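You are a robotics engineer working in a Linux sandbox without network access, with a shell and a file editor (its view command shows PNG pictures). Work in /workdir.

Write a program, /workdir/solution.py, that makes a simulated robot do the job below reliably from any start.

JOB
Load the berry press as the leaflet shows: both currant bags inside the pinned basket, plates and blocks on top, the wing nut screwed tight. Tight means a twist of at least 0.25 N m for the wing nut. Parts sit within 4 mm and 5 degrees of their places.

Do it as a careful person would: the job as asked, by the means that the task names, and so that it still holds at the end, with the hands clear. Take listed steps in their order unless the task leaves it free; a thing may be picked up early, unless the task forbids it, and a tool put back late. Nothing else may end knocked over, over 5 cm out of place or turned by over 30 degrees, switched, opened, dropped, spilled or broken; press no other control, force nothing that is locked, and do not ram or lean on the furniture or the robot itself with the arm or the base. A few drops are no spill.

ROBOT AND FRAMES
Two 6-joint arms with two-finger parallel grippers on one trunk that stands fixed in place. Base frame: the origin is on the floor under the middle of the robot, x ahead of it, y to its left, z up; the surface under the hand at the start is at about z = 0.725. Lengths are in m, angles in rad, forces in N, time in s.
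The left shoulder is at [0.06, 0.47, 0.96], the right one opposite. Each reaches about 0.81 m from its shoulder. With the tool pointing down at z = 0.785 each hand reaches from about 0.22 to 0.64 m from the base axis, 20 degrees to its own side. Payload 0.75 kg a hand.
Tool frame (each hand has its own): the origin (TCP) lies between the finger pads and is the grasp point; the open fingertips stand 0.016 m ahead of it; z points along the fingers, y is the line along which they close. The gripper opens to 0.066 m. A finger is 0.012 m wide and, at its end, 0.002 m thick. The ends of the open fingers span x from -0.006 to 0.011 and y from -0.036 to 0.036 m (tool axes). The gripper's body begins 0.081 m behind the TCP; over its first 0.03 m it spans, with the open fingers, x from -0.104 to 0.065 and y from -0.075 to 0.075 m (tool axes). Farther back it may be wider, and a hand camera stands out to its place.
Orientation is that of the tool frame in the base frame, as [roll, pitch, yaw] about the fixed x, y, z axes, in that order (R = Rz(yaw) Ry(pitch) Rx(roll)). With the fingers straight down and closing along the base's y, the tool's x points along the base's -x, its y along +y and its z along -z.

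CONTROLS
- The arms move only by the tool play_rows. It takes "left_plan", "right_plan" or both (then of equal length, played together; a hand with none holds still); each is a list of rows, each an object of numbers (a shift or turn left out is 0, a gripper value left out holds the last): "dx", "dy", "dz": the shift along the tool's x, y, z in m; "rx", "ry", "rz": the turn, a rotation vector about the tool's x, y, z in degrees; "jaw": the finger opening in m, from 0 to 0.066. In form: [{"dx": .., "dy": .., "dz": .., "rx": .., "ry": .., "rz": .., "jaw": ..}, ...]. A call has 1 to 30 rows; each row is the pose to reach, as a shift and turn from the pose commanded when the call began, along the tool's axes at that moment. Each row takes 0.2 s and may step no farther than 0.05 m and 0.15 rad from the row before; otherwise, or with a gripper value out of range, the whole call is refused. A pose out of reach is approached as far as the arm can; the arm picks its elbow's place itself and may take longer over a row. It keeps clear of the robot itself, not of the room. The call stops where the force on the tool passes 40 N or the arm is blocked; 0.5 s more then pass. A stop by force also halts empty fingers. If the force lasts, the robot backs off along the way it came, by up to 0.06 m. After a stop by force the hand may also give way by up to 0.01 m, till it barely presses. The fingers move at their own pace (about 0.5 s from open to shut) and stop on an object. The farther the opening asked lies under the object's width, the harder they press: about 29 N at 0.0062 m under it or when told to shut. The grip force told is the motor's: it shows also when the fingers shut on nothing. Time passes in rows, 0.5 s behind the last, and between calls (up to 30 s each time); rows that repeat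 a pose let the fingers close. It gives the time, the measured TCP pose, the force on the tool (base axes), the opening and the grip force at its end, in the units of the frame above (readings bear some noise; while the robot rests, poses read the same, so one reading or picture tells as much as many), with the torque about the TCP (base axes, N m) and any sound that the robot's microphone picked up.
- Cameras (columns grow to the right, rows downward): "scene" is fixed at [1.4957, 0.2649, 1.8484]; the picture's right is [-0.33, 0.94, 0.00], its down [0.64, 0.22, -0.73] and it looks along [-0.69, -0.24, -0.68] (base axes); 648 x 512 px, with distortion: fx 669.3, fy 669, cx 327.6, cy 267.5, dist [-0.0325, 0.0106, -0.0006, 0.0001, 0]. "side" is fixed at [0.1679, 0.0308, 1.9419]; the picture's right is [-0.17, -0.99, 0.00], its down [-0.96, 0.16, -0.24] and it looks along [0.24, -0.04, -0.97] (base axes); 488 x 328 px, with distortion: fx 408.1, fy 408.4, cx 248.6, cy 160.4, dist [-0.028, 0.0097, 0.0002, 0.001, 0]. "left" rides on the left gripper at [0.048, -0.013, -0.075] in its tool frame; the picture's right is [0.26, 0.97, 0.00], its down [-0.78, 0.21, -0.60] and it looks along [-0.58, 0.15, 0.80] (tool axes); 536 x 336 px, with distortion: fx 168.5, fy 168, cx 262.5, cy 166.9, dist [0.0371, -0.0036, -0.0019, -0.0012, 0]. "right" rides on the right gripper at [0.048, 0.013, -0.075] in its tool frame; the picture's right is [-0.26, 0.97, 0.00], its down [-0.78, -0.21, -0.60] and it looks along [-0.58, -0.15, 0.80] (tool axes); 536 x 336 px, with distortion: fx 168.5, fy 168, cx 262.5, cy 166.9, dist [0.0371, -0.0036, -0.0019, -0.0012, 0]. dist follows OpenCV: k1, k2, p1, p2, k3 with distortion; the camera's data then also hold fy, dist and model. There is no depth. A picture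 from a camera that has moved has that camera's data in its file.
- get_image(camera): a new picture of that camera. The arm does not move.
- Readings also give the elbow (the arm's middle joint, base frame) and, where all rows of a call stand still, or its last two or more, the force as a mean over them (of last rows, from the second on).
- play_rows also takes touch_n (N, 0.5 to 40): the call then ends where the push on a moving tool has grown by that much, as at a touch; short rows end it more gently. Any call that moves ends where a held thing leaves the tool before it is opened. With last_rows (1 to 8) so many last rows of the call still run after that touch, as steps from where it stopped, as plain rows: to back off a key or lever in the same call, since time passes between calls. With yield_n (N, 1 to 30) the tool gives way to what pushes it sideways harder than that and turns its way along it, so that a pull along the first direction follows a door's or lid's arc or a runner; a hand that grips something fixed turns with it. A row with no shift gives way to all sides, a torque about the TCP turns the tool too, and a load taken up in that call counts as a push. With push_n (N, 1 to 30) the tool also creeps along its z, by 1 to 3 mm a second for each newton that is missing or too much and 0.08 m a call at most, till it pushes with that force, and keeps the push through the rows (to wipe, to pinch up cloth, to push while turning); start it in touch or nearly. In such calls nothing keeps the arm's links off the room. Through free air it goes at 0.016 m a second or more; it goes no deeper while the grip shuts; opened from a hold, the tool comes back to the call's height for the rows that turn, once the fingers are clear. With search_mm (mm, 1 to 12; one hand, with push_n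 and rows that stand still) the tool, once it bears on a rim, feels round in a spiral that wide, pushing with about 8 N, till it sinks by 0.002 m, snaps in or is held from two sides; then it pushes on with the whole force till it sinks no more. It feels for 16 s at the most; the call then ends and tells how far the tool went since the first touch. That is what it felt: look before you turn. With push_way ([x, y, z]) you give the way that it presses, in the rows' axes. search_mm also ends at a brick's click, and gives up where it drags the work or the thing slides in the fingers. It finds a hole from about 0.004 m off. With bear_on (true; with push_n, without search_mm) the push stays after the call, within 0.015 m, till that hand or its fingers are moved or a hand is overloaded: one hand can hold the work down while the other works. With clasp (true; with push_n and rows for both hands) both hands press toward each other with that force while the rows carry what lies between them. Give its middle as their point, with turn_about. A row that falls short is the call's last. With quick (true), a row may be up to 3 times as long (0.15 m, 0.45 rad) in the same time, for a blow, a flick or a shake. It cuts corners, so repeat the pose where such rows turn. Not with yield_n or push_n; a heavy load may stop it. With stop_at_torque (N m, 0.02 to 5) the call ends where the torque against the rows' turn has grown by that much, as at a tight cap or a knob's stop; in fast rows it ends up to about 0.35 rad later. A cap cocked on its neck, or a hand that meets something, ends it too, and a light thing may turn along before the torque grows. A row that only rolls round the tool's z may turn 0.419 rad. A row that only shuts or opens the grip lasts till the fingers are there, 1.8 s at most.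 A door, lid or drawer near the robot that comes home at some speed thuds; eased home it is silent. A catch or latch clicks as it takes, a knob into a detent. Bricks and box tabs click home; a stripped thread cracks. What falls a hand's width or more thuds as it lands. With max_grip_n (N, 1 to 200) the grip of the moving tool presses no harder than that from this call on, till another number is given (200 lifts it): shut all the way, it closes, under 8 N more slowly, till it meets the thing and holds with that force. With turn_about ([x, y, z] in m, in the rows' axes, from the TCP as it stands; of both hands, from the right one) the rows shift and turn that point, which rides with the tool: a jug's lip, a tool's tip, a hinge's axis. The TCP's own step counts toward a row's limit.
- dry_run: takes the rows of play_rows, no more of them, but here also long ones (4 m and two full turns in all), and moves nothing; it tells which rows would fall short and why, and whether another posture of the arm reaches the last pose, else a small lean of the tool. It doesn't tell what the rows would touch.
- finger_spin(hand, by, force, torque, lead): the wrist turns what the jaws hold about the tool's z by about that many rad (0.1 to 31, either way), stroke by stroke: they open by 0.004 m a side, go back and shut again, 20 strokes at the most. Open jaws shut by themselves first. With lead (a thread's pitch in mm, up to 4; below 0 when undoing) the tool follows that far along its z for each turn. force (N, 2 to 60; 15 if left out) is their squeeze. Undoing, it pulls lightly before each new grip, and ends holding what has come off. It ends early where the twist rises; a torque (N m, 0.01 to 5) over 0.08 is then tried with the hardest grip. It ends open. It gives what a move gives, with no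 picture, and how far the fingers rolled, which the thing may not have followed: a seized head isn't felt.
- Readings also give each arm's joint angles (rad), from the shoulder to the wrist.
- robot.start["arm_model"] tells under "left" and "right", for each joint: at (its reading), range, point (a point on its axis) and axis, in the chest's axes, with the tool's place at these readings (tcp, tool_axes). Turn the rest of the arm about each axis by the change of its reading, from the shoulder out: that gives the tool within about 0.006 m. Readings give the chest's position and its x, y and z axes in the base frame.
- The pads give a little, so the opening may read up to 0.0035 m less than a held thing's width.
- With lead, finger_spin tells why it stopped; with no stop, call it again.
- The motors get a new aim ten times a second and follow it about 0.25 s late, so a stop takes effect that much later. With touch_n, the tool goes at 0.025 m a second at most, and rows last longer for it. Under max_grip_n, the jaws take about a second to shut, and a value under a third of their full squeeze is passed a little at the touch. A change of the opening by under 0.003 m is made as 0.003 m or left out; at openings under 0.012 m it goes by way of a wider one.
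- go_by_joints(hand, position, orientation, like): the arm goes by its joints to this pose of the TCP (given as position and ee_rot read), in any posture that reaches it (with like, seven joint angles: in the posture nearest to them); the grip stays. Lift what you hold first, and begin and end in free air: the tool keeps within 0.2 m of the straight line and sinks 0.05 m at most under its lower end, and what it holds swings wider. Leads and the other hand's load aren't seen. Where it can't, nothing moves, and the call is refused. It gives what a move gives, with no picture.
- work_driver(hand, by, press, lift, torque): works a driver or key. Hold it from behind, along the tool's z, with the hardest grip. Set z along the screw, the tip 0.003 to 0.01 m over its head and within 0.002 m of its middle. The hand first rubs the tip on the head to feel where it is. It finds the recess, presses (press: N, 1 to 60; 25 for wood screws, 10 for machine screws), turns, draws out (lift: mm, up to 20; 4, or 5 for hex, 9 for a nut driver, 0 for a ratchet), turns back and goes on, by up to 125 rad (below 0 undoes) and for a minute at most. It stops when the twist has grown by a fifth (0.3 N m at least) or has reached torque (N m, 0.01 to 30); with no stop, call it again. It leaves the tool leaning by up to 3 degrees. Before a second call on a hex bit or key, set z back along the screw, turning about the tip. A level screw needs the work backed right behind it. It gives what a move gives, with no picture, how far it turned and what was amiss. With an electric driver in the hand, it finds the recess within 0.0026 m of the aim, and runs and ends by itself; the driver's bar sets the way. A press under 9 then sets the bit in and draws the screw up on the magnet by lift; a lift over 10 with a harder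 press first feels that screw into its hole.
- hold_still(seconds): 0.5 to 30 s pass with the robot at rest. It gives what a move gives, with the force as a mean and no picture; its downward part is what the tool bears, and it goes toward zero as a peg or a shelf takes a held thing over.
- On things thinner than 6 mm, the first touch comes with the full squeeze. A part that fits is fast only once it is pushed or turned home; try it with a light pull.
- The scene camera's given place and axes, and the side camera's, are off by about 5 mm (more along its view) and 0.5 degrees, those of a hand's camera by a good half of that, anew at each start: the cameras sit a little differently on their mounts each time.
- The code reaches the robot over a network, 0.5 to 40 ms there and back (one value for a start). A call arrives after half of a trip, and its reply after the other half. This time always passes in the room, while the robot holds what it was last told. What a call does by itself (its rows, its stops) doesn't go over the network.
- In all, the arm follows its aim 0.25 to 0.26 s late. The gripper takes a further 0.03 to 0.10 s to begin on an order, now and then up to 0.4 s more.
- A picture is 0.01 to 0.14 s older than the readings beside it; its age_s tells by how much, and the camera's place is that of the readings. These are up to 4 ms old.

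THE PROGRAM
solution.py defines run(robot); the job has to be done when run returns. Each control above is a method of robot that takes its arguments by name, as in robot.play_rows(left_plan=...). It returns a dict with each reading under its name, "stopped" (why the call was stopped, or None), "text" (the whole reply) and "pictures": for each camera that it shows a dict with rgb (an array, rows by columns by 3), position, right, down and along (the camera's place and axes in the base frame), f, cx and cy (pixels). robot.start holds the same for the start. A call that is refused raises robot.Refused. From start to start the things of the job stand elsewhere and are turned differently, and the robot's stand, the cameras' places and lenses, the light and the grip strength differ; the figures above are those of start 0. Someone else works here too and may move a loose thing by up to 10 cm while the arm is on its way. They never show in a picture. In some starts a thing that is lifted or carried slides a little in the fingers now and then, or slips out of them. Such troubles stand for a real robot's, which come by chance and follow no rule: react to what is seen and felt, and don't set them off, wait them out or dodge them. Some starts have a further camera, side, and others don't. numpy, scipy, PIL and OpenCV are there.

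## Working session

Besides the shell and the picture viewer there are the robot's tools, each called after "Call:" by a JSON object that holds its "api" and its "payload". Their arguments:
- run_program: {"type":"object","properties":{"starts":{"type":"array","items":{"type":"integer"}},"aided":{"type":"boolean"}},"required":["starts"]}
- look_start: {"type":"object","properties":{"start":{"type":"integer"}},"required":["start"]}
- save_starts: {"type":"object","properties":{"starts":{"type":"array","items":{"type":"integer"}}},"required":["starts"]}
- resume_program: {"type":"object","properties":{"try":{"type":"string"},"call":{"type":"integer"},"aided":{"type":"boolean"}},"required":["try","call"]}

Start 0 reads:
clock: 0.0
left_position: [0.286, 0.0501, 1.0413]
left_ee_rot: [3.129, -0.005, -3.142]
left_wrist_force: [-0.4, 0.0, -0.1]
left_ft_torque: [0.03, 0.0, -0.01]
left_width: 0.066
left_grasp_force: 0.1
left_joint angles: [1.077, 0.44, 0.0, 1.016, 0.0, 1.7, 1.075]
left_elbow: [0.146, 0.31, 1.206]
right_position: [0.3623, -0.2574, 1.0276]
right_ee_rot: [-3.134, -0.009, -3.14]
right_wrist_force: [-0.5, 0.5, 0.0]
right_ft_torque: [-0.01, -0.03, 0.0]
right_width: 0.066
right_grasp_force: 0.0
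right_joint angles: [0.613, 0.047, 0.0, 1.623, 0.0, 1.485, 0.611]
right_elbow: [0.1199, -0.4281, 1.2571]
chest position: [0.0, -0.0001, 0.9601]
chest axes: [[1.0, -0.0002, 0.0], [0.0002, 1.0, 0.0], [0.0, 0.0, 1.0]]
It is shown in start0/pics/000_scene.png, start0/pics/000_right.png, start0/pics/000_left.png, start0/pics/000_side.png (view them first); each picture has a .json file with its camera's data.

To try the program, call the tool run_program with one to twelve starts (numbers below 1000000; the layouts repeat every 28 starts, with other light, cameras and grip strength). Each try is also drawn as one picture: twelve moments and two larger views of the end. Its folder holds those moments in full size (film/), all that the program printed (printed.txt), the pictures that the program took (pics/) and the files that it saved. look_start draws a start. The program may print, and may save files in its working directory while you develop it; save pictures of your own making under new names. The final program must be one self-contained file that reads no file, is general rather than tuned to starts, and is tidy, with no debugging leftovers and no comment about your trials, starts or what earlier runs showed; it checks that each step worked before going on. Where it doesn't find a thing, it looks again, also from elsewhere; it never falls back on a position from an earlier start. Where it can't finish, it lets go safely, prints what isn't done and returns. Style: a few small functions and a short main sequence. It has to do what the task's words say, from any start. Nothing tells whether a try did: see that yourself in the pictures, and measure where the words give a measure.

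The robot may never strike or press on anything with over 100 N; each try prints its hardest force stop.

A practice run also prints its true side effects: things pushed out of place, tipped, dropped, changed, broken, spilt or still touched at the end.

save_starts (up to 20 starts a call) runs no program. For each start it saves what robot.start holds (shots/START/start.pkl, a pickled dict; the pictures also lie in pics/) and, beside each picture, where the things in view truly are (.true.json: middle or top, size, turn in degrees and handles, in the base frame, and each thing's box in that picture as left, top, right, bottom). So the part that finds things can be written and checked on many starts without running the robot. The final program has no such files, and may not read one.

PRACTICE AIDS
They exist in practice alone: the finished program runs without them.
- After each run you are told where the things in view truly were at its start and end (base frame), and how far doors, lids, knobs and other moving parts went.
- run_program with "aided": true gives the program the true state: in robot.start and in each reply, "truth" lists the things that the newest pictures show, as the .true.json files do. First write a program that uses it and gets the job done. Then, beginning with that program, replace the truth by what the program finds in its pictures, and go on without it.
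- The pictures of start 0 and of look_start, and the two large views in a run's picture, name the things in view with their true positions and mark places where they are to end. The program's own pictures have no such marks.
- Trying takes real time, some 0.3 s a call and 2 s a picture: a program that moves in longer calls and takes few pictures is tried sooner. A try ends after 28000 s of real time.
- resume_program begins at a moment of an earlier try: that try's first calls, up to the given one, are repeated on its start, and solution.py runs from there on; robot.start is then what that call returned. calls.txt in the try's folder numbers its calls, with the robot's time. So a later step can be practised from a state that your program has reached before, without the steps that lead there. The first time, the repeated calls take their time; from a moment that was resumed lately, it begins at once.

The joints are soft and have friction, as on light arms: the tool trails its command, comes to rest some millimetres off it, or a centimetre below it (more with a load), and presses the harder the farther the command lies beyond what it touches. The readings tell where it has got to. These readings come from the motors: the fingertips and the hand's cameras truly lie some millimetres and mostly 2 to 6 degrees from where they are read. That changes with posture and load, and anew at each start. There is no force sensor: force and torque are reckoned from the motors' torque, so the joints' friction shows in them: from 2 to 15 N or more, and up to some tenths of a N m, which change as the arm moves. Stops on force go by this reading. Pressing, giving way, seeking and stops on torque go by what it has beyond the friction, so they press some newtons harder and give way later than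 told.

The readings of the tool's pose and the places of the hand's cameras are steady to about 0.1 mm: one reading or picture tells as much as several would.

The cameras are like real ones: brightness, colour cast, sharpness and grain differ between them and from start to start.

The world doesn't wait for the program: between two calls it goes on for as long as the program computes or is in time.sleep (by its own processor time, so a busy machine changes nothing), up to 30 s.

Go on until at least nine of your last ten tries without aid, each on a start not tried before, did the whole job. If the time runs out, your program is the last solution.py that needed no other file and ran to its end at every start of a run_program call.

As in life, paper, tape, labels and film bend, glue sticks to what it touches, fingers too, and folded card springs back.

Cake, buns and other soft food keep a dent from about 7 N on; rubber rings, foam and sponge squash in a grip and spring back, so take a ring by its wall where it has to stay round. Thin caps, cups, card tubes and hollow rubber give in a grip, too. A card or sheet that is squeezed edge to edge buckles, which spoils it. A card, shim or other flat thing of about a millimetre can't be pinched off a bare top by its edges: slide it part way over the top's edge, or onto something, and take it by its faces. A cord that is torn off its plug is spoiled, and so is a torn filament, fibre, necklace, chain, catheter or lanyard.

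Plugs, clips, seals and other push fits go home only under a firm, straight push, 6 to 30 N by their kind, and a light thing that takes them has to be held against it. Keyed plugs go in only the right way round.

```bash
cd /workdir; ls -laR . | head -60; cat start0/pics/*.json; nproc; free -g
```

```text
.:
total 16
drwxr-xr-x  4 agent agent 4096 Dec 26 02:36 .
drwxr-xr-x 22 root  root  4096 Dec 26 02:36 ..
drwxr-xr-x  2 agent agent 4096 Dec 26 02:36 pics
drwxr-xr-x  3 agent agent 4096 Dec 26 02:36 start0

./pics:
total 8
drwxr-xr-x 2 agent agent 4096 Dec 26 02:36 .
drwxr-xr-x 4 agent agent 4096 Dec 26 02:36 ..

./start0:
total 12
drwxr-xr-x 3 agent agent 4096 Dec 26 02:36 .
drwxr-xr-x 4 agent agent 4096 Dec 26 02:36 ..
drwxr-xr-x 2 agent agent 4096 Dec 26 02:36 pics

./start0/pics:
total 1256
drwxr-xr-x 2 agent agent   4096 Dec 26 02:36 .
drwxr-xr-x 3 agent agent   4096 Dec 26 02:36 ..
-rw-r--r-- 1 agent agent    278 Jan  1  1970 000_left.json
-rw-r--r-- 1 agent agent 284535 Jan  1  1970 000_left.png
-rw-r--r-- 1 agent agent    280 Jan  1  1970 000_right.json
-rw-r--r-- 1 agent agent 282096 Jan  1  1970 000_right.png
-rw-r--r-- 1 agent agent    276 Jan  1  1970 000_scene.json
-rw-r--r-- 1 agent agent 447971 Jan  1  1970 000_scene.png
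-rw-r--r-- 1 agent agent    271 Jan  1  1970 000_side.json
-rw-r--r-- 1 agent agent 238587 Jan  1  1970 000_side.png
{"position": [0.2381, 0.0365, 1.1159], "right": [-0.2561, 0.9666, 0.0114], "down": [0.7783, 0.1992, 0.5955], "along": [0.5732, 0.1613, -0.8033], "f": 168.5, "cx": 262.5, "cy": 166.9, "fy": 168.0, "dist": [0.0371, -0.0036, -0.0019, -0.0012, 0], "model": "radial", "age_s": 0.032}{"position": [0.3149, -0.2449, 1.1026], "right": [0.2538, 0.9672, -0.0105], "down": [0.781, -0.1985, 0.5921], "along": [0.5707, -0.1585, -0.8057], "f": 168.5, "cx": 262.5, "cy": 166.9, "fy": 168.0, "dist": [0.0371, -0.0036, -0.0019, -0.0012, 0], "model": "radial", "age_s": 0.034}{"position": [1.4957, 0.2649, 1.8484], "right": [-0.3271, 0.945, 0.0], "down": [0.6425, 0.2224, -0.7333], "along": [-0.6929, -0.2399, -0.6799], "f": 669.3, "cx": 327.6, "cy": 267.5, "fy": 669.0, "dist": [-0.0325, 0.0106, -0.0006, 0.0001, 0], "model": "radial", "age_s": 0.044}{"position": [0.1679, 0.0308, 1.9419], "right": [-0.169, -0.9856, 0.0], "down": [-0.9561, 0.1639, -0.243], "along": [0.2395, -0.0411, -0.97], "f": 408.1, "cx": 248.6, "cy": 160.4, "fy": 408.4, "dist": [-0.028, 0.0097, 0.0002, 0.001, 0], "model": "radial", "age_s": 0.046}2
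               total        used        free      shared  buff/cache   available
Mem:               3           0           3           0           0           3
Swap:              0           0           0
```

View /workdir/start0/pics/000_scene.png

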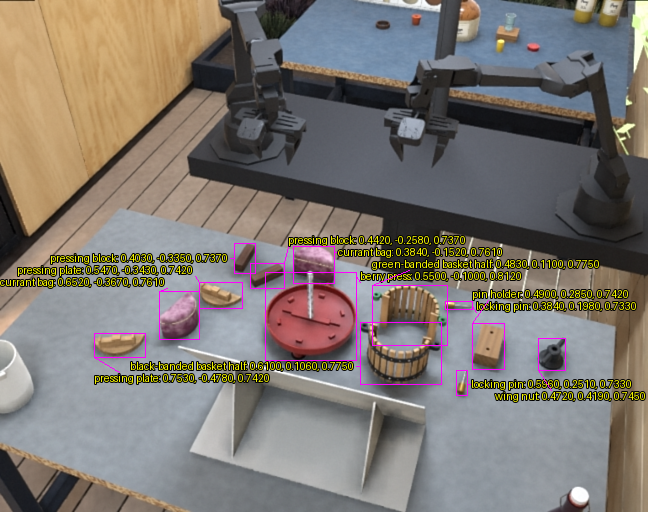

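View /workdir/start0/pics/000_right.png

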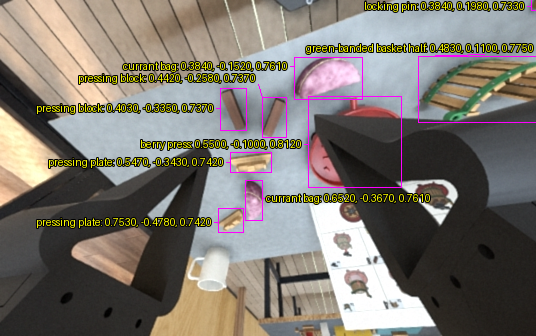

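View /workdir/start0/pics/000_left.png

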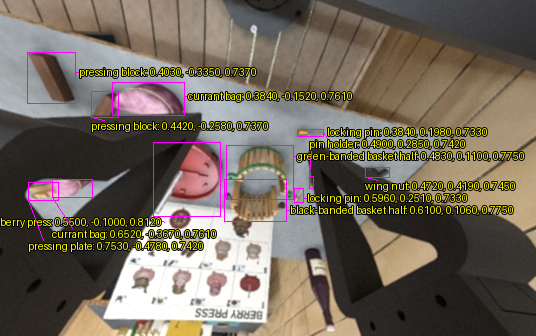

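View /workdir/start0/pics/000_side.png

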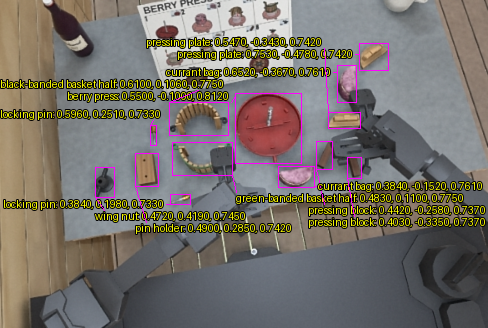

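Call:
{"api": "save_starts", "payload": {"starts": [0,1,2,3,4,5,6,7,8,9,10,11,12,13]}}

```text
shots/0: start.pkl, pics/000_scene.true.json, pics/000_right.true.json, pics/000_left.true.json, pics/000_side.true.json
shots/1: start.pkl, pics/000_scene.true.json, pics/000_right.true.json, pics/000_left.true.json, pics/000_side.true.json
shots/2: start.pkl, pics/000_scene.true.json, pics/000_right.true.json, pics/000_left.true.json, pics/000_side.true.json
shots/3: start.pkl, pics/000_scene.true.json, pics/000_right.true.json, pics/000_left.true.json, pics/000_side.true.json
shots/4: start.pkl, pics/000_scene.true.json, pics/000_right.true.json, pics/000_left.true.json, pics/000_side.true.json
shots/5: start.pkl, pics/000_scene.true.json, pics/000_right.true.json, pics/000_left.true.json, pics/000_side.true.json
shots/6: start.pkl, pics/000_scene.true.json, pics/000_right.true.json, pics/000_left.true.json, pics/000_side.true.json
shots/7: start.pkl, pics/000_scene.true.json, pics/000_right.true.json, pics/000_left.true.json, pics/000_side.true.json
shots/8: start.pkl, pics/000_scene.true.json, pics/000_right.true.json, pics/000_left.true.json, pics/000_side.true.json
shots/9: start.pkl, pics/000_scene.true.json, pics/000_right.true.json, pics/000_left.true.json, pics/000_side.true.json
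shots/10: start.pkl, pics/000_scene.true.json, pics/000_right.true.json, pics/000_left.true.json, pics/000_side.true.json
shots/11: start.pkl, pics/000_scene.true.json, pics/000_right.true.json, pics/000_left.true.json, pics/000_side.true.json
shots/12: start.pkl, pics/000_scene.true.json, pics/000_right.true.json, pics/000_left.true.json, pics/000_side.true.json
shots/13: start.pkl, pics/000_scene.true.json, pics/000_right.true.json, pics/000_left.true.json, pics/000_side.true.json
```

Call:
{"api": "look_start", "payload": {"start": 1}}

```text
clock: 0.0
left_position: [0.3518, 0.0357, 0.9617]
left_ee_rot: [3.129, -0.007, 3.14]
left_wrist_force: [-0.3, 0.4, 0.0]
left_ft_torque: [-0.02, -0.01, 0.0]
left_width: 0.066
left_grasp_force: 0.1
left_joint angles: [0.979, 0.637, 0.0, 0.948, 0.0, 1.573, 0.976]
left_elbow: [0.186, 0.282, 1.166]
right_position: [0.3755, -0.3148, 1.0352]
right_ee_rot: [-3.136, -0.009, 3.137]
right_wrist_force: [-0.2, 0.5, 0.3]
right_ft_torque: [0.03, 0.0, -0.02]
right_width: 0.066
right_grasp_force: 0.1
right_joint angles: [0.459, -0.016, 0.0, 1.674, 0.0, 1.496, 0.463]
right_elbow: [0.109, -0.4459, 1.2609]
chest position: [-0.0002, 0.0001, 0.9601]
chest axes: [[1.0, -0.0002, 0.0], [0.0002, 1.0, 0.0], [0.0, 0.0, 1.0]]
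pictures: runs/002_start1/pics/000_scene.png, runs/002_start1/pics/000_right.png, runs/002_start1/pics/000_left.png, runs/002_start1/pics/000_side.png
```

```bash
cd /workdir; cat shots/0/pics/000_scene.true.json; echo; python3 -c "
import pickle,pprint
d=pickle.load(open('shots/0/start.pkl','rb'))
for k,v in d.items():
    if k=='pictures':
        for c,p in v.items(): print(c,{a:(b.shape if a=='rgb' else b) for a,b in p.items()})
    else: print(k); pprint.pprint(v,width=200)
"; python3 --version; pip list 2>/dev/null; ls shots/*/pics | head -40; which gcc g++ cc
```

```text
{"time_s": 0.0, "things": [{"name": "berry press", "centre": [0.55, -0.1, 0.812], "size": [0.2, 0.219, 0.175], "yaw": -90.0, "tilt": 0, "foot_top_z": [0.725, 0.9], "box": [265, 272, 356, 360]}, {"name": "black-banded basket half", "centre": [0.61, 0.106, 0.775], "size": [0.171, 0.074, 0.1], "yaw": -90.0, "tilt": 0, "foot_top_z": [0.725, 0.825], "box": [360, 322, 441, 384]}, {"name": "green-banded basket half", "centre": [0.483, 0.11, 0.775], "size": [0.171, 0.074, 0.1], "yaw": 81.0, "tilt": 0, "foot_top_z": [0.725, 0.825], "box": [372, 285, 447, 345]}, {"name": "currant bag", "centre": [0.652, -0.367, 0.761], "size": [0.107, 0.045, 0.072], "yaw": -13.0, "tilt": 0, "foot_top_z": [0.725, 0.797], "box": [159, 291, 199, 339]}, {"name": "pressing plate", "centre": [0.753, -0.478, 0.742], "size": [0.11, 0.048, 0.034], "yaw": -63.0, "tilt": 0, "foot_top_z": [0.725, 0.759], "box": [94, 333, 145, 357]}, {"name": "pressing block", "centre": [0.442, -0.258, 0.737], "size": [0.022, 0.08, 0.024], "yaw": -126.0, "tilt": 0, "foot_top_z": [0.725, 0.749], "box": [250, 263, 284, 288]}, {"name": "locking pin", "centre": [0.384, 0.198, 0.733], "size": [0.016, 0.016, 0.062], "yaw": 11.0, "tilt": 90, "foot_top_z": [0.725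, 0.741], "box": [445, 301, 472, 309]}, {"name": "currant bag", "centre": [0.384, -0.152, 0.761], "size": [0.107, 0.045, 0.072], "yaw": 90.0, "tilt": 0, "foot_top_z": [0.725, 0.797], "box": [293, 246, 334, 283]}, {"name": "pressing plate", "centre": [0.547, -0.343, 0.742], "size": [0.11, 0.048, 0.034], "yaw": -97.0, "tilt": 0, "foot_top_z": [0.725, 0.759], "box": [199, 282, 242, 308]}, {"name": "pressing block", "centre": [0.403, -0.335, 0.737], "size": [0.022, 0.08, 0.024], "yaw": -89.0, "tilt": 0, "foot_top_z": [0.725, 0.749], "box": [234, 243, 255, 273]}, {"name": "locking pin", "centre": [0.596, 0.251, 0.733], "size": [0.016, 0.016, 0.062], "yaw": 90.0, "tilt": 90, "foot_top_z": [0.725, 0.741], "box": [456, 370, 467, 395]}, {"name": "wing nut", "centre": [0.472, 0.419, 0.745], "size": [0.092, 0.054, 0.039], "yaw": -24.0, "tilt": 0, "foot_top_z": [0.725, 0.764], "box": [538, 338, 565, 370]}, {"name": "pin holder", "centre": [0.49, 0.285, 0.742], "size": [0.09, 0.05, 0.034], "yaw": 0.0, "tilt": 0, "foot_top_z": [0.725, 0.759], "box": [472, 323, 504, 369]}]}
stopped
None
text
('clock: 0.0\n'
 'left_position: [0.286, 0.0501, 1.0413]\n'
 'left_ee_rot: [3.129, -0.005, -3.142]\n'
 'left_wrist_force: [-0.4, 0.0, -0.1]\n'
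 'left_ft_torque: [0.03, 0.0, -0.01]\n'
 'left_width: 0.066\n'
 'left_grasp_force: 0.1\n'
 'left_joint angles: [1.077, 0.44, 0.0, 1.016, 0.0, 1.7, 1.075]\n'
 'left_elbow: [0.146, 0.31, 1.206]\n'
 'right_position: [0.3623, -0.2574, 1.0276]\n'
 'right_ee_rot: [-3.134, -0.009, -3.14]\n'
 'right_wrist_force: [-0.5, 0.5, 0.0]\n'
 'right_ft_torque: [-0.01, -0.03, 0.0]\n'
 'right_width: 0.066\n'
 'right_grasp_force: 0.0\n'
 'right_joint angles: [0.613, 0.047, 0.0, 1.623, 0.0, 1.485, 0.611]\n'
 'right_elbow: [0.1199, -0.4281, 1.2571]\n'
 'chest position: [0.0, -0.0001, 0.9601]\n'
 'chest axes: [[1.0, -0.0002, 0.0], [0.0002, 1.0, 0.0], [0.0, 0.0, 1.0]]')
clock
0.0
left_position
[0.286, 0.0501, 1.0413]
left_ee_rot
[3.129, -0.005, -3.142]
left_wrist_force
[-0.4, 0.0, -0.1]
left_ft_torque
[0.03, 0.0, -0.01]
left_width
0.066
left_grasp_force
0.1
left_joint angles
[1.077, 0.44, 0.0, 1.016, 0.0, 1.7, 1.075]
left_elbow
[0.146, 0.31, 1.206]
right_position
[0.3623, -0.2574, 1.0276]
right_ee_rot
[-3.134, -0.009, -3.14]
right_wrist_force
[-0.5, 0.5, 0.0]
right_ft_torque
[-0.01, -0.03, 0.0]
right_width
0.066
right_grasp_force
0.0
right_joint angles
[0.613, 0.047, 0.0, 1.623, 0.0, 1.485, 0.611]
right_elbow
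[0.1199, -0.4281, 1.2571]
chest position
[0.0, -0.0001, 0.9601]
chest axes
[[1.0, -0.0002, 0.0], [0.0002, 1.0, 0.0], [0.0, 0.0, 1.0]]
scene {'position': array([1.4957, 0.2649, 1.8484]), 'right': array([-0.3271,  0.945 ,  0.    ]), 'down': array([ 0.6425,  0.2224, -0.7333]), 'along': array([-0.6929, -0.2399, -0.6799]), 'f': 669.3, 'cx': 327.6, 'cy': 267.5, 'fy': 669.0, 'dist': array([-0.0325,  0.0106, -0.0006,  0.0001,  0.    ]), 'model': 'radial', 'age_s': 0.044, 'rgb': (512, 648, 3)}
right {'position': array([ 0.3149, -0.2449,  1.1026]), 'right': array([ 0.2538,  0.9672, -0.0105]), 'down': array([ 0.781 , -0.1985,  0.5921]), 'along': array([ 0.5707, -0.1585, -0.8057]), 'f': 168.5, 'cx': 262.5, 'cy': 166.9, 'fy': 168.0, 'dist': array([ 0.0371, -0.0036, -0.0019, -0.0012,  0.    ]), 'model': 'radial', 'age_s': 0.034, 'rgb': (336, 536, 3)}
left {'position': array([0.2381, 0.0365, 1.1159]), 'right': array([-0.2561,  0.9666,  0.0114]), 'down': array([0.7783, 0.1992, 0.5955]), 'along': array([ 0.5732,  0.1613, -0.8033]), 'f': 168.5, 'cx': 262.5, 'cy': 166.9, 'fy': 168.0, 'dist': array([ 0.0371, -0.0036, -0.0019, -0.0012,  0.    ]), 'model': 'radial', 'age_s': 0.032, 'rgb': (336, 536, 3)}
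side {'position': array([0.1679, 0.0308, 1.9419]), 'right': array([-0.169 , -0.9856,  0.    ]), 'down': array([-0.9561,  0.1639, -0.243 ]), 'along': array([ 0.2395, -0.0411, -0.97  ]), 'f': 408.1, 'cx': 248.6, 'cy': 160.4, 'fy': 408.4, 'dist': array([-0.028 ,  0.0097,  0.0002,  0.001 ,  0.    ]), 'model': 'radial', 'age_s': 0.046, 'rgb': (328, 488, 3)}
arm_model
{'left': {'at': [1.07704, 0.4393, 0.0, 1.01526, 0.00017, 1.70065, 1.07582],
          'axis': [[0.0, 0.0, -1.0], [0.8805, 0.474, 0.0], [0.0, 0.0, 0.0], [0.8805, 0.474, 0.0], [-0.4708, 0.8746, -0.116], [0.8806, 0.4739, -0.0002], [0.0066, -0.0119, 0.9999]],
          'point': [[0.06, 0.47, -0.048], [0.06, 0.47, 0.0], [0.06, 0.47, 0.0], [0.146, 0.3102, 0.2462], [0.2402, 0.1353, 0.2694], [0.2872, 0.0478, 0.281], [0.2865, 0.0491, 0.1762]],
          'range': [[-3.05433, 3.05433], [-1.81514, 1.22173], [0.0, 0.0], [0.03491, 3.10669], [-3.05433, 3.05433], [-1.8326, 2.19911], [-3.05433, 3.05433]],
          'slides': [False, False, False, False, False, False, False],
          'tcp': [0.286, 0.0502, 0.0813],
          'tool_axes': [[-1.0, 0.0004, 0.0058], [0.0005, 0.9999, 0.0119], [-0.0058, 0.0119, -0.9999]]},
 'right': {'at': [0.61331, 0.04677, 0.0, 1.62316, -0.00035, 1.4844, 0.61104],
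           'axis': [[0.0, 0.0, 1.0], [-0.5756, 0.8177, 0.0], [0.0, 0.0, 0.0], [-0.5756, 0.8177, 0.0], [0.8137, 0.5728, -0.099], [-0.5757, 0.8177, -0.0003], [-0.0103, -0.0077, -0.9999]],
           'point': [[0.06, -0.47, -0.0481], [0.06, -0.47, 0.0], [0.06, -0.47, 0.0], [0.1201, -0.4277, 0.2969], [0.2829, -0.3131, 0.2771], [0.3642, -0.2558, 0.2672], [0.3632, -0.2566, 0.1624]],
           'range': [[-3.05433, 3.05433], [-1.81514, 1.22173], [0.0, 0.0], [0.03491, 3.10669], [-3.05433, 3.05433], [-1.8326, 2.19911], [-3.05433, 3.05433]],
           'slides': [False, False, False, False, False, False, False],
           'tcp': [0.3622, -0.2574, 0.0674],
           'tool_axes': [[-1.0, -0.0016, 0.0096], [-0.0016, 1.0, -0.0076], [-0.0095, -0.0077, -0.9999]]}}
Python 3.13.15
shots/0/pics:
000_left.json
000_left.png
000_left.true.json
000_right.json
000_right.png
000_right.true.json
000_scene.json
000_scene.png
000_scene.true.json
000_side.json
000_side.png
000_side.true.json

shots/1/pics:
000_left.json
000_left.png
000_left.true.json
000_right.json
000_right.png
000_right.true.json
000_scene.json
000_scene.png
000_scene.true.json
000_side.json
000_side.png
000_side.true.json

shots/10/pics:
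000_left.json
000_left.png
000_left.true.json
000_right.json
000_right.png
000_right.true.json
000_scene.json
000_scene.png
000_scene.true.json
000_side.json
000_side.pngwhich: no gcc in (/usr/local/sbin:/usr/local/bin:/usr/sbin:/usr/bin:/sbin:/bin)
which: no g++ in (/usr/local/sbin:/usr/local/bin:/usr/sbin:/usr/bin:/sbin:/bin)
which: no cc in (/usr/local/sbin:/usr/local/bin:/usr/sbin:/usr/bin:/sbin:/bin)
```

View /workdir/runs/002_start1/pics/000_scene.png

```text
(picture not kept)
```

```bash
cd /workdir; python3 -c "
import sys
for m in ['numpy','scipy','PIL','cv2','mujoco','torch','sklearn','numba','matplotlib']:
    try:
        x=__import__(m); print(m,x.__version__)
    except Exception as e: print(m,'no')
"
mkdir -p v; cat > mont.py <<'E'
import sys,cv2,numpy as np
def mont(files,out,cols,scale=1.0,label=True):
    ims=[cv2.imread(f) if isinstance(f,str) else f for f in files]
    ims=[cv2.resize(i,None,fx=scale,fy=scale,interpolation=cv2.INTER_CUBIC if scale>1 else cv2.INTER_AREA) for i in ims]
    h=max(i.shape[0] for i in ims);w=max(i.shape[1] for i in ims)
    rows=(len(ims)+cols-1)//cols
    M=np.zeros((rows*h,cols*w,3),np.uint8)
    for k,i in enumerate(ims):
        r,c=divmod(k,cols);M[r*h:r*h+i.shape[0],c*w:c*w+i.shape[1]]=i
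        if label and isinstance(files[k],str): cv2.putText(M,files[k][-34:],(c*w+3,r*h+12),0,0.4,(0,255,255),1)
    cv2.imwrite(out,M)
if __name__=='__main__':
    mont(sys.argv[4:],sys.argv[1],int(sys.argv[2]),float(sys.argv[3]))
E
python3 mont.py v/a.png 3 1 shots/{0,2,3,4,5,6}/pics/000_scene.png
python3 mont.py v/b.png 3 1 shots/{7,8,9,10,11,12}/pics/000_scene.png
python3 mont.py v/c.png 3 1 shots/{0,1,2,3,4,5,6,7,8}/pics/000_left.png
```

```text
numpy 2.3.5
scipy 1.16.1
PIL 12.3.0
cv2 4.12.0
mujoco 3.10.0
torch no
sklearn no
numba no
matplotlib no
```

View /workdir/v/a.png

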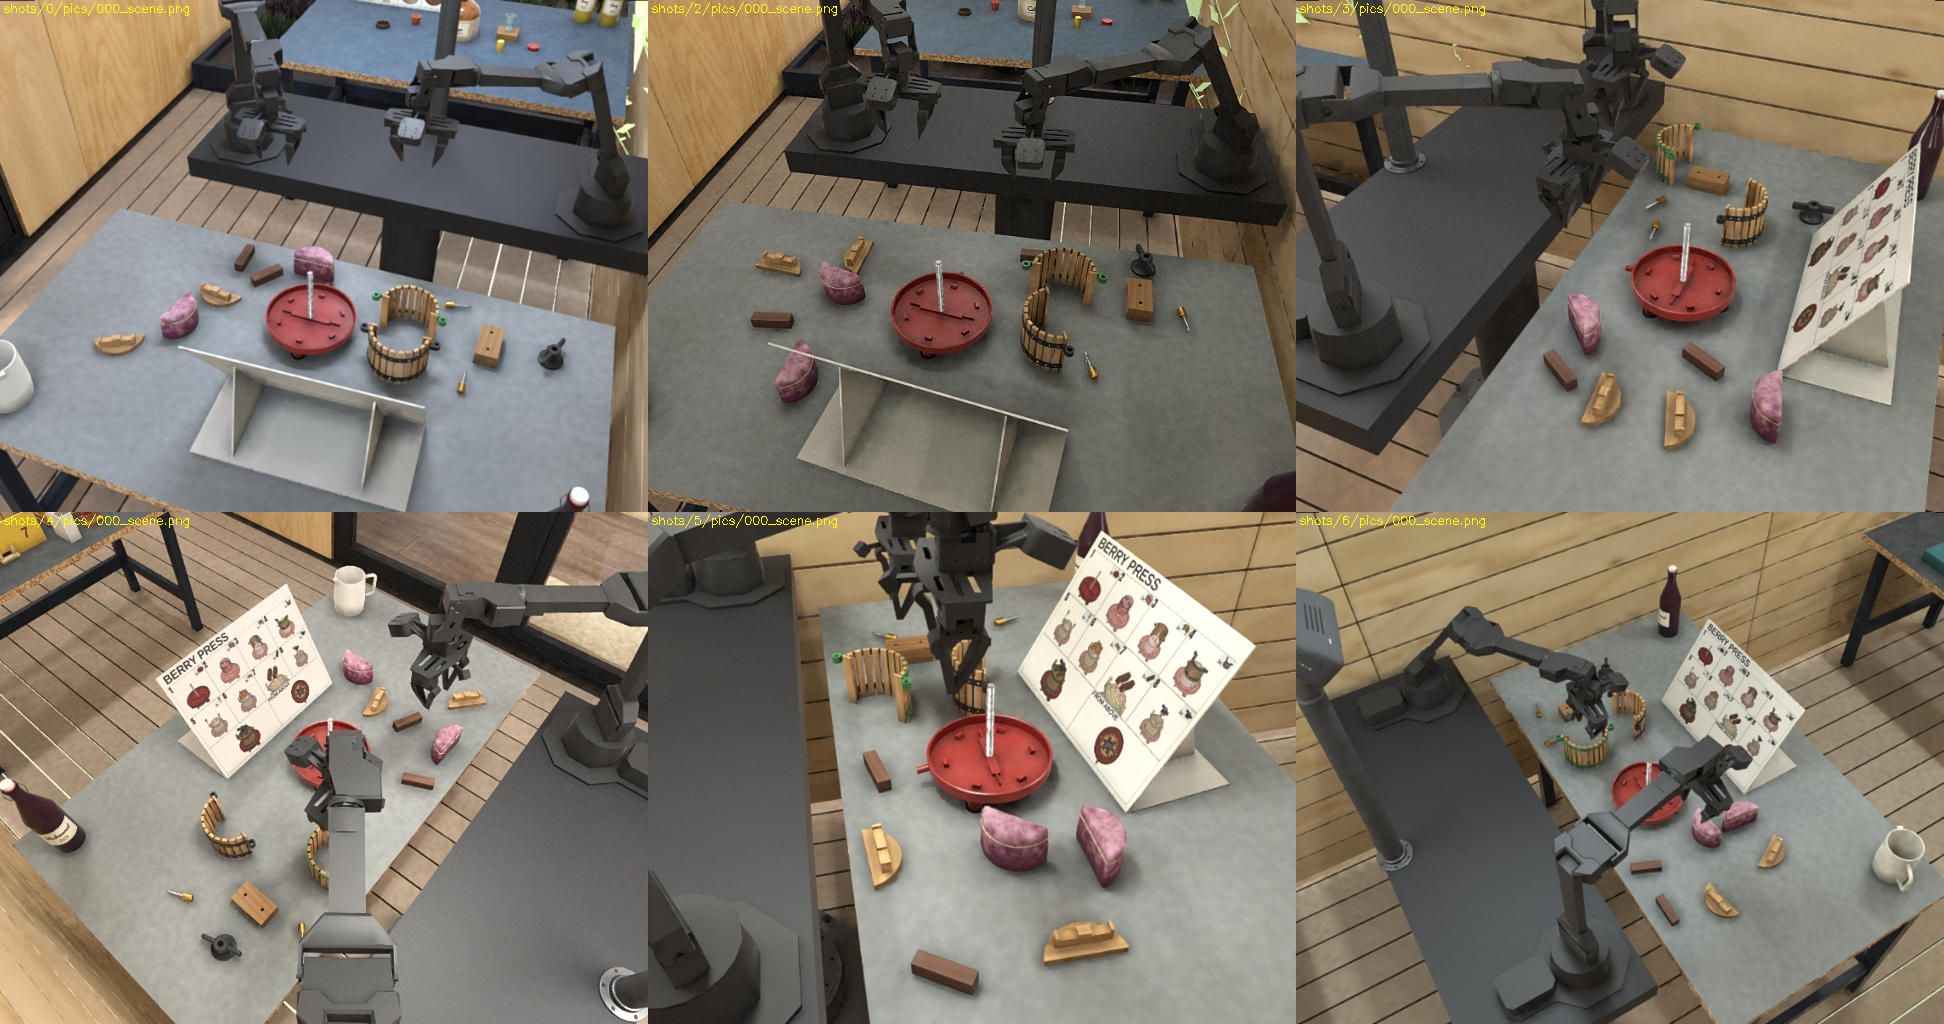

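View /workdir/v/b.png

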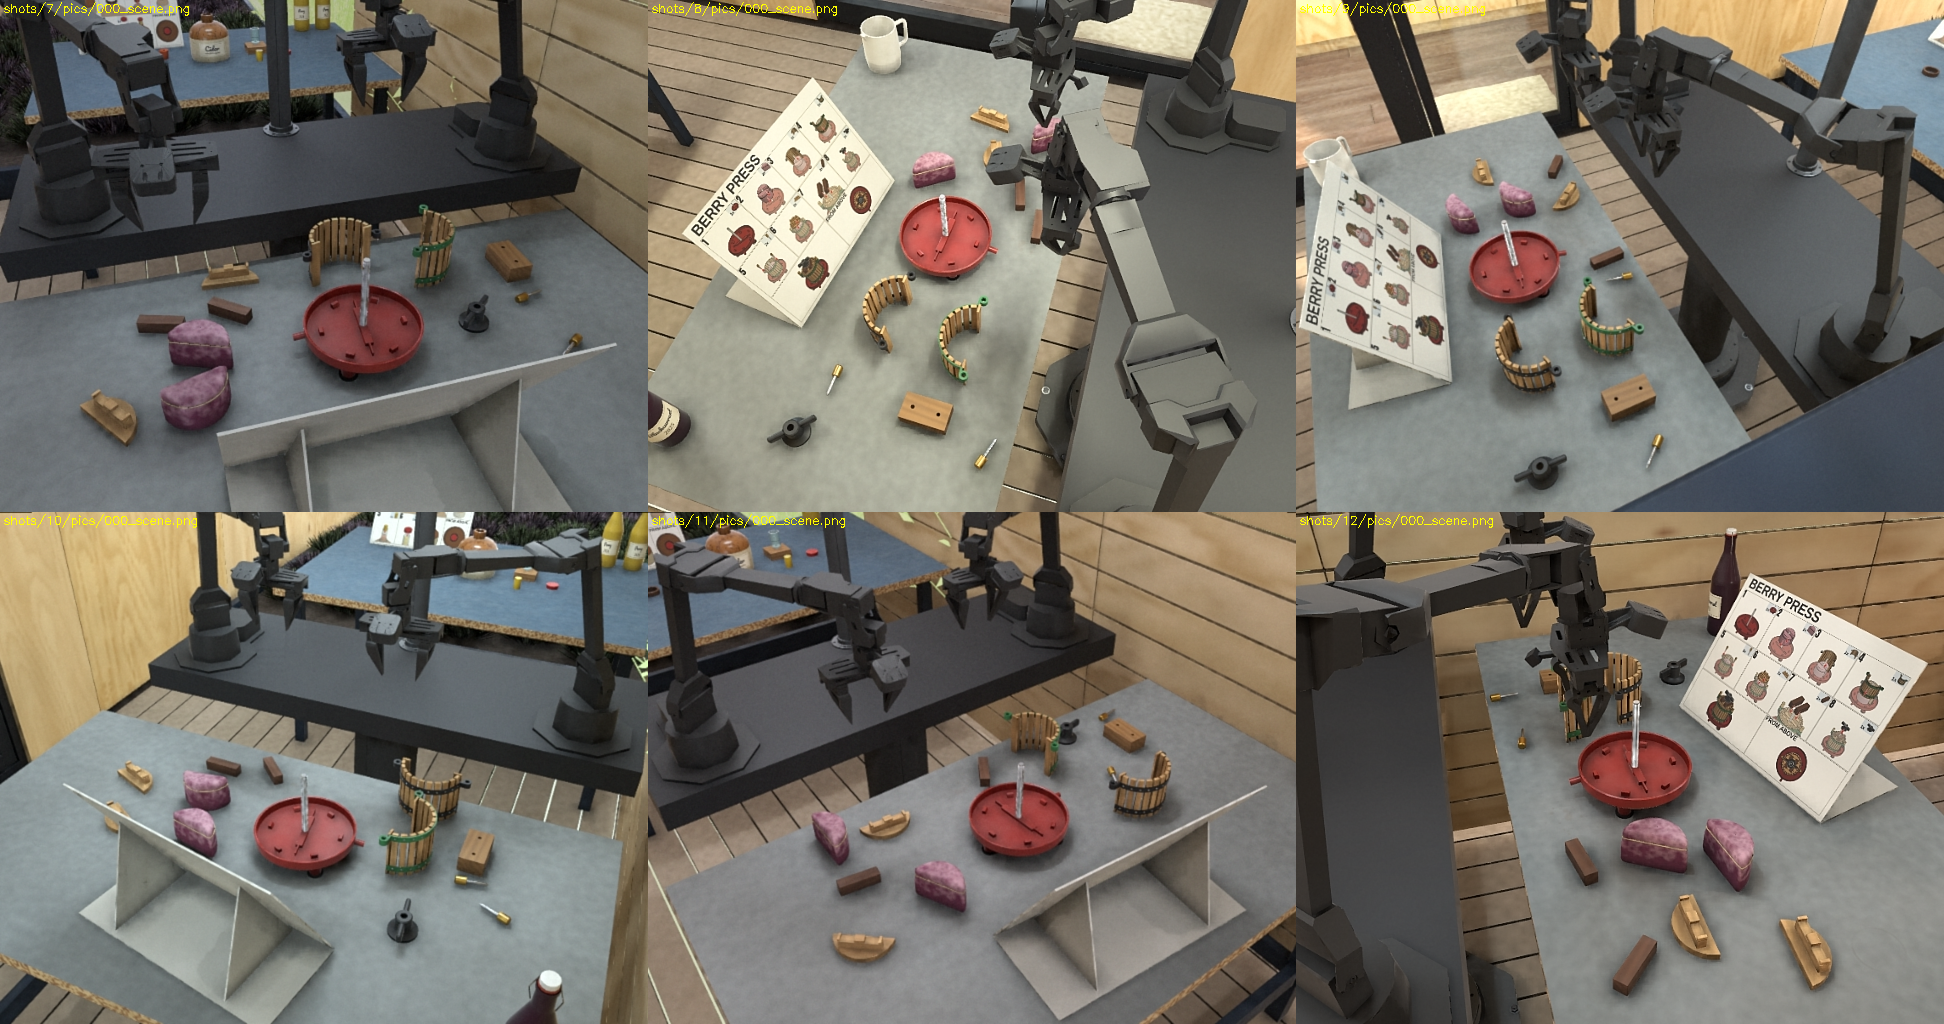

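View /workdir/v/c.png

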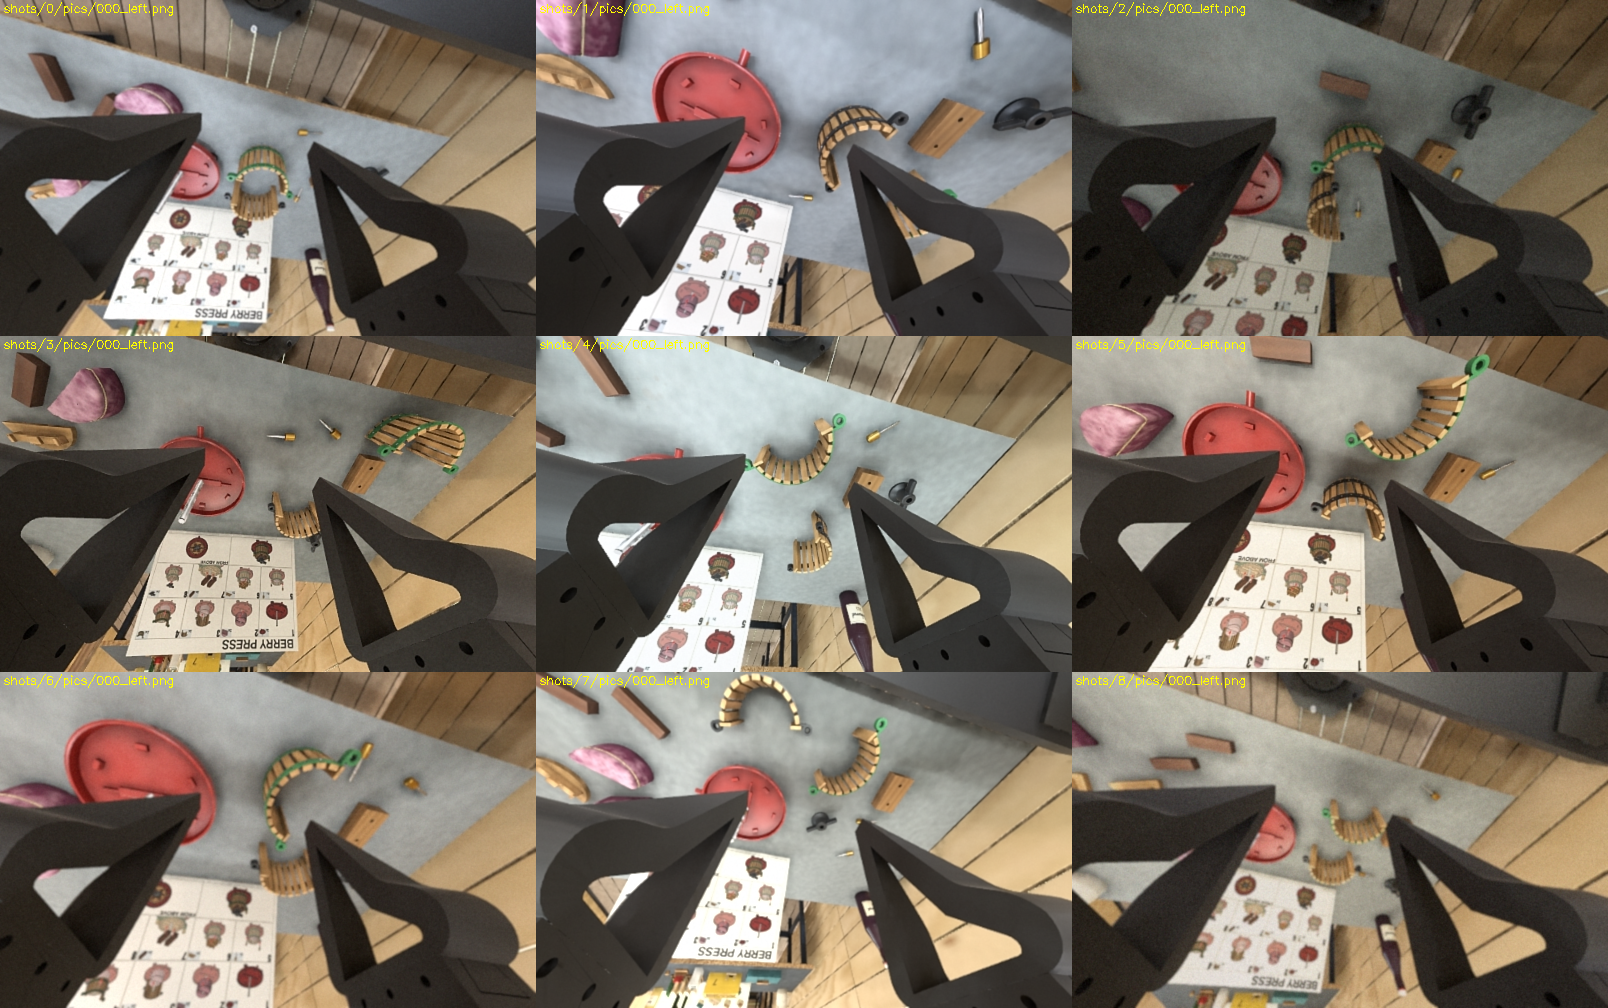

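Call:
{"api": "save_starts", "payload": {"starts": [14,15,16,17,18,19,20,21,22,23,24,25,26,27]}}

```text
shots/14: start.pkl, pics/000_scene.true.json, pics/000_right.true.json, pics/000_left.true.json, pics/000_side.true.json
shots/15: start.pkl, pics/000_scene.true.json, pics/000_right.true.json, pics/000_left.true.json, pics/000_side.true.json
shots/16: start.pkl, pics/000_scene.true.json, pics/000_right.true.json, pics/000_left.true.json, pics/000_side.true.json
shots/17: start.pkl, pics/000_scene.true.json, pics/000_right.true.json, pics/000_left.true.json, pics/000_side.true.json
shots/18: start.pkl, pics/000_scene.true.json, pics/000_right.true.json, pics/000_left.true.json, pics/000_side.true.json
shots/19: start.pkl, pics/000_scene.true.json, pics/000_right.true.json, pics/000_left.true.json, pics/000_side.true.json
shots/20: start.pkl, pics/000_scene.true.json, pics/000_right.true.json, pics/000_left.true.json, pics/000_side.true.json
shots/21: start.pkl, pics/000_scene.true.json, pics/000_right.true.json, pics/000_left.true.json, pics/000_side.true.json
shots/22: start.pkl, pics/000_scene.true.json, pics/000_right.true.json, pics/000_left.true.json, pics/000_side.true.json
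shots/23: start.pkl, pics/000_scene.true.json, pics/000_right.true.json, pics/000_left.true.json, pics/000_side.true.json
shots/24: start.pkl, pics/000_scene.true.json, pics/000_right.true.json, pics/000_left.true.json, pics/000_side.true.json
shots/25: start.pkl, pics/000_scene.true.json, pics/000_right.true.json, pics/000_left.true.json, pics/000_side.true.json
shots/26: start.pkl, pics/000_scene.true.json, pics/000_right.true.json, pics/000_left.true.json, pics/000_side.true.json
shots/27: start.pkl, pics/000_scene.true.json, pics/000_right.true.json, pics/000_left.true.json, pics/000_side.true.json
```

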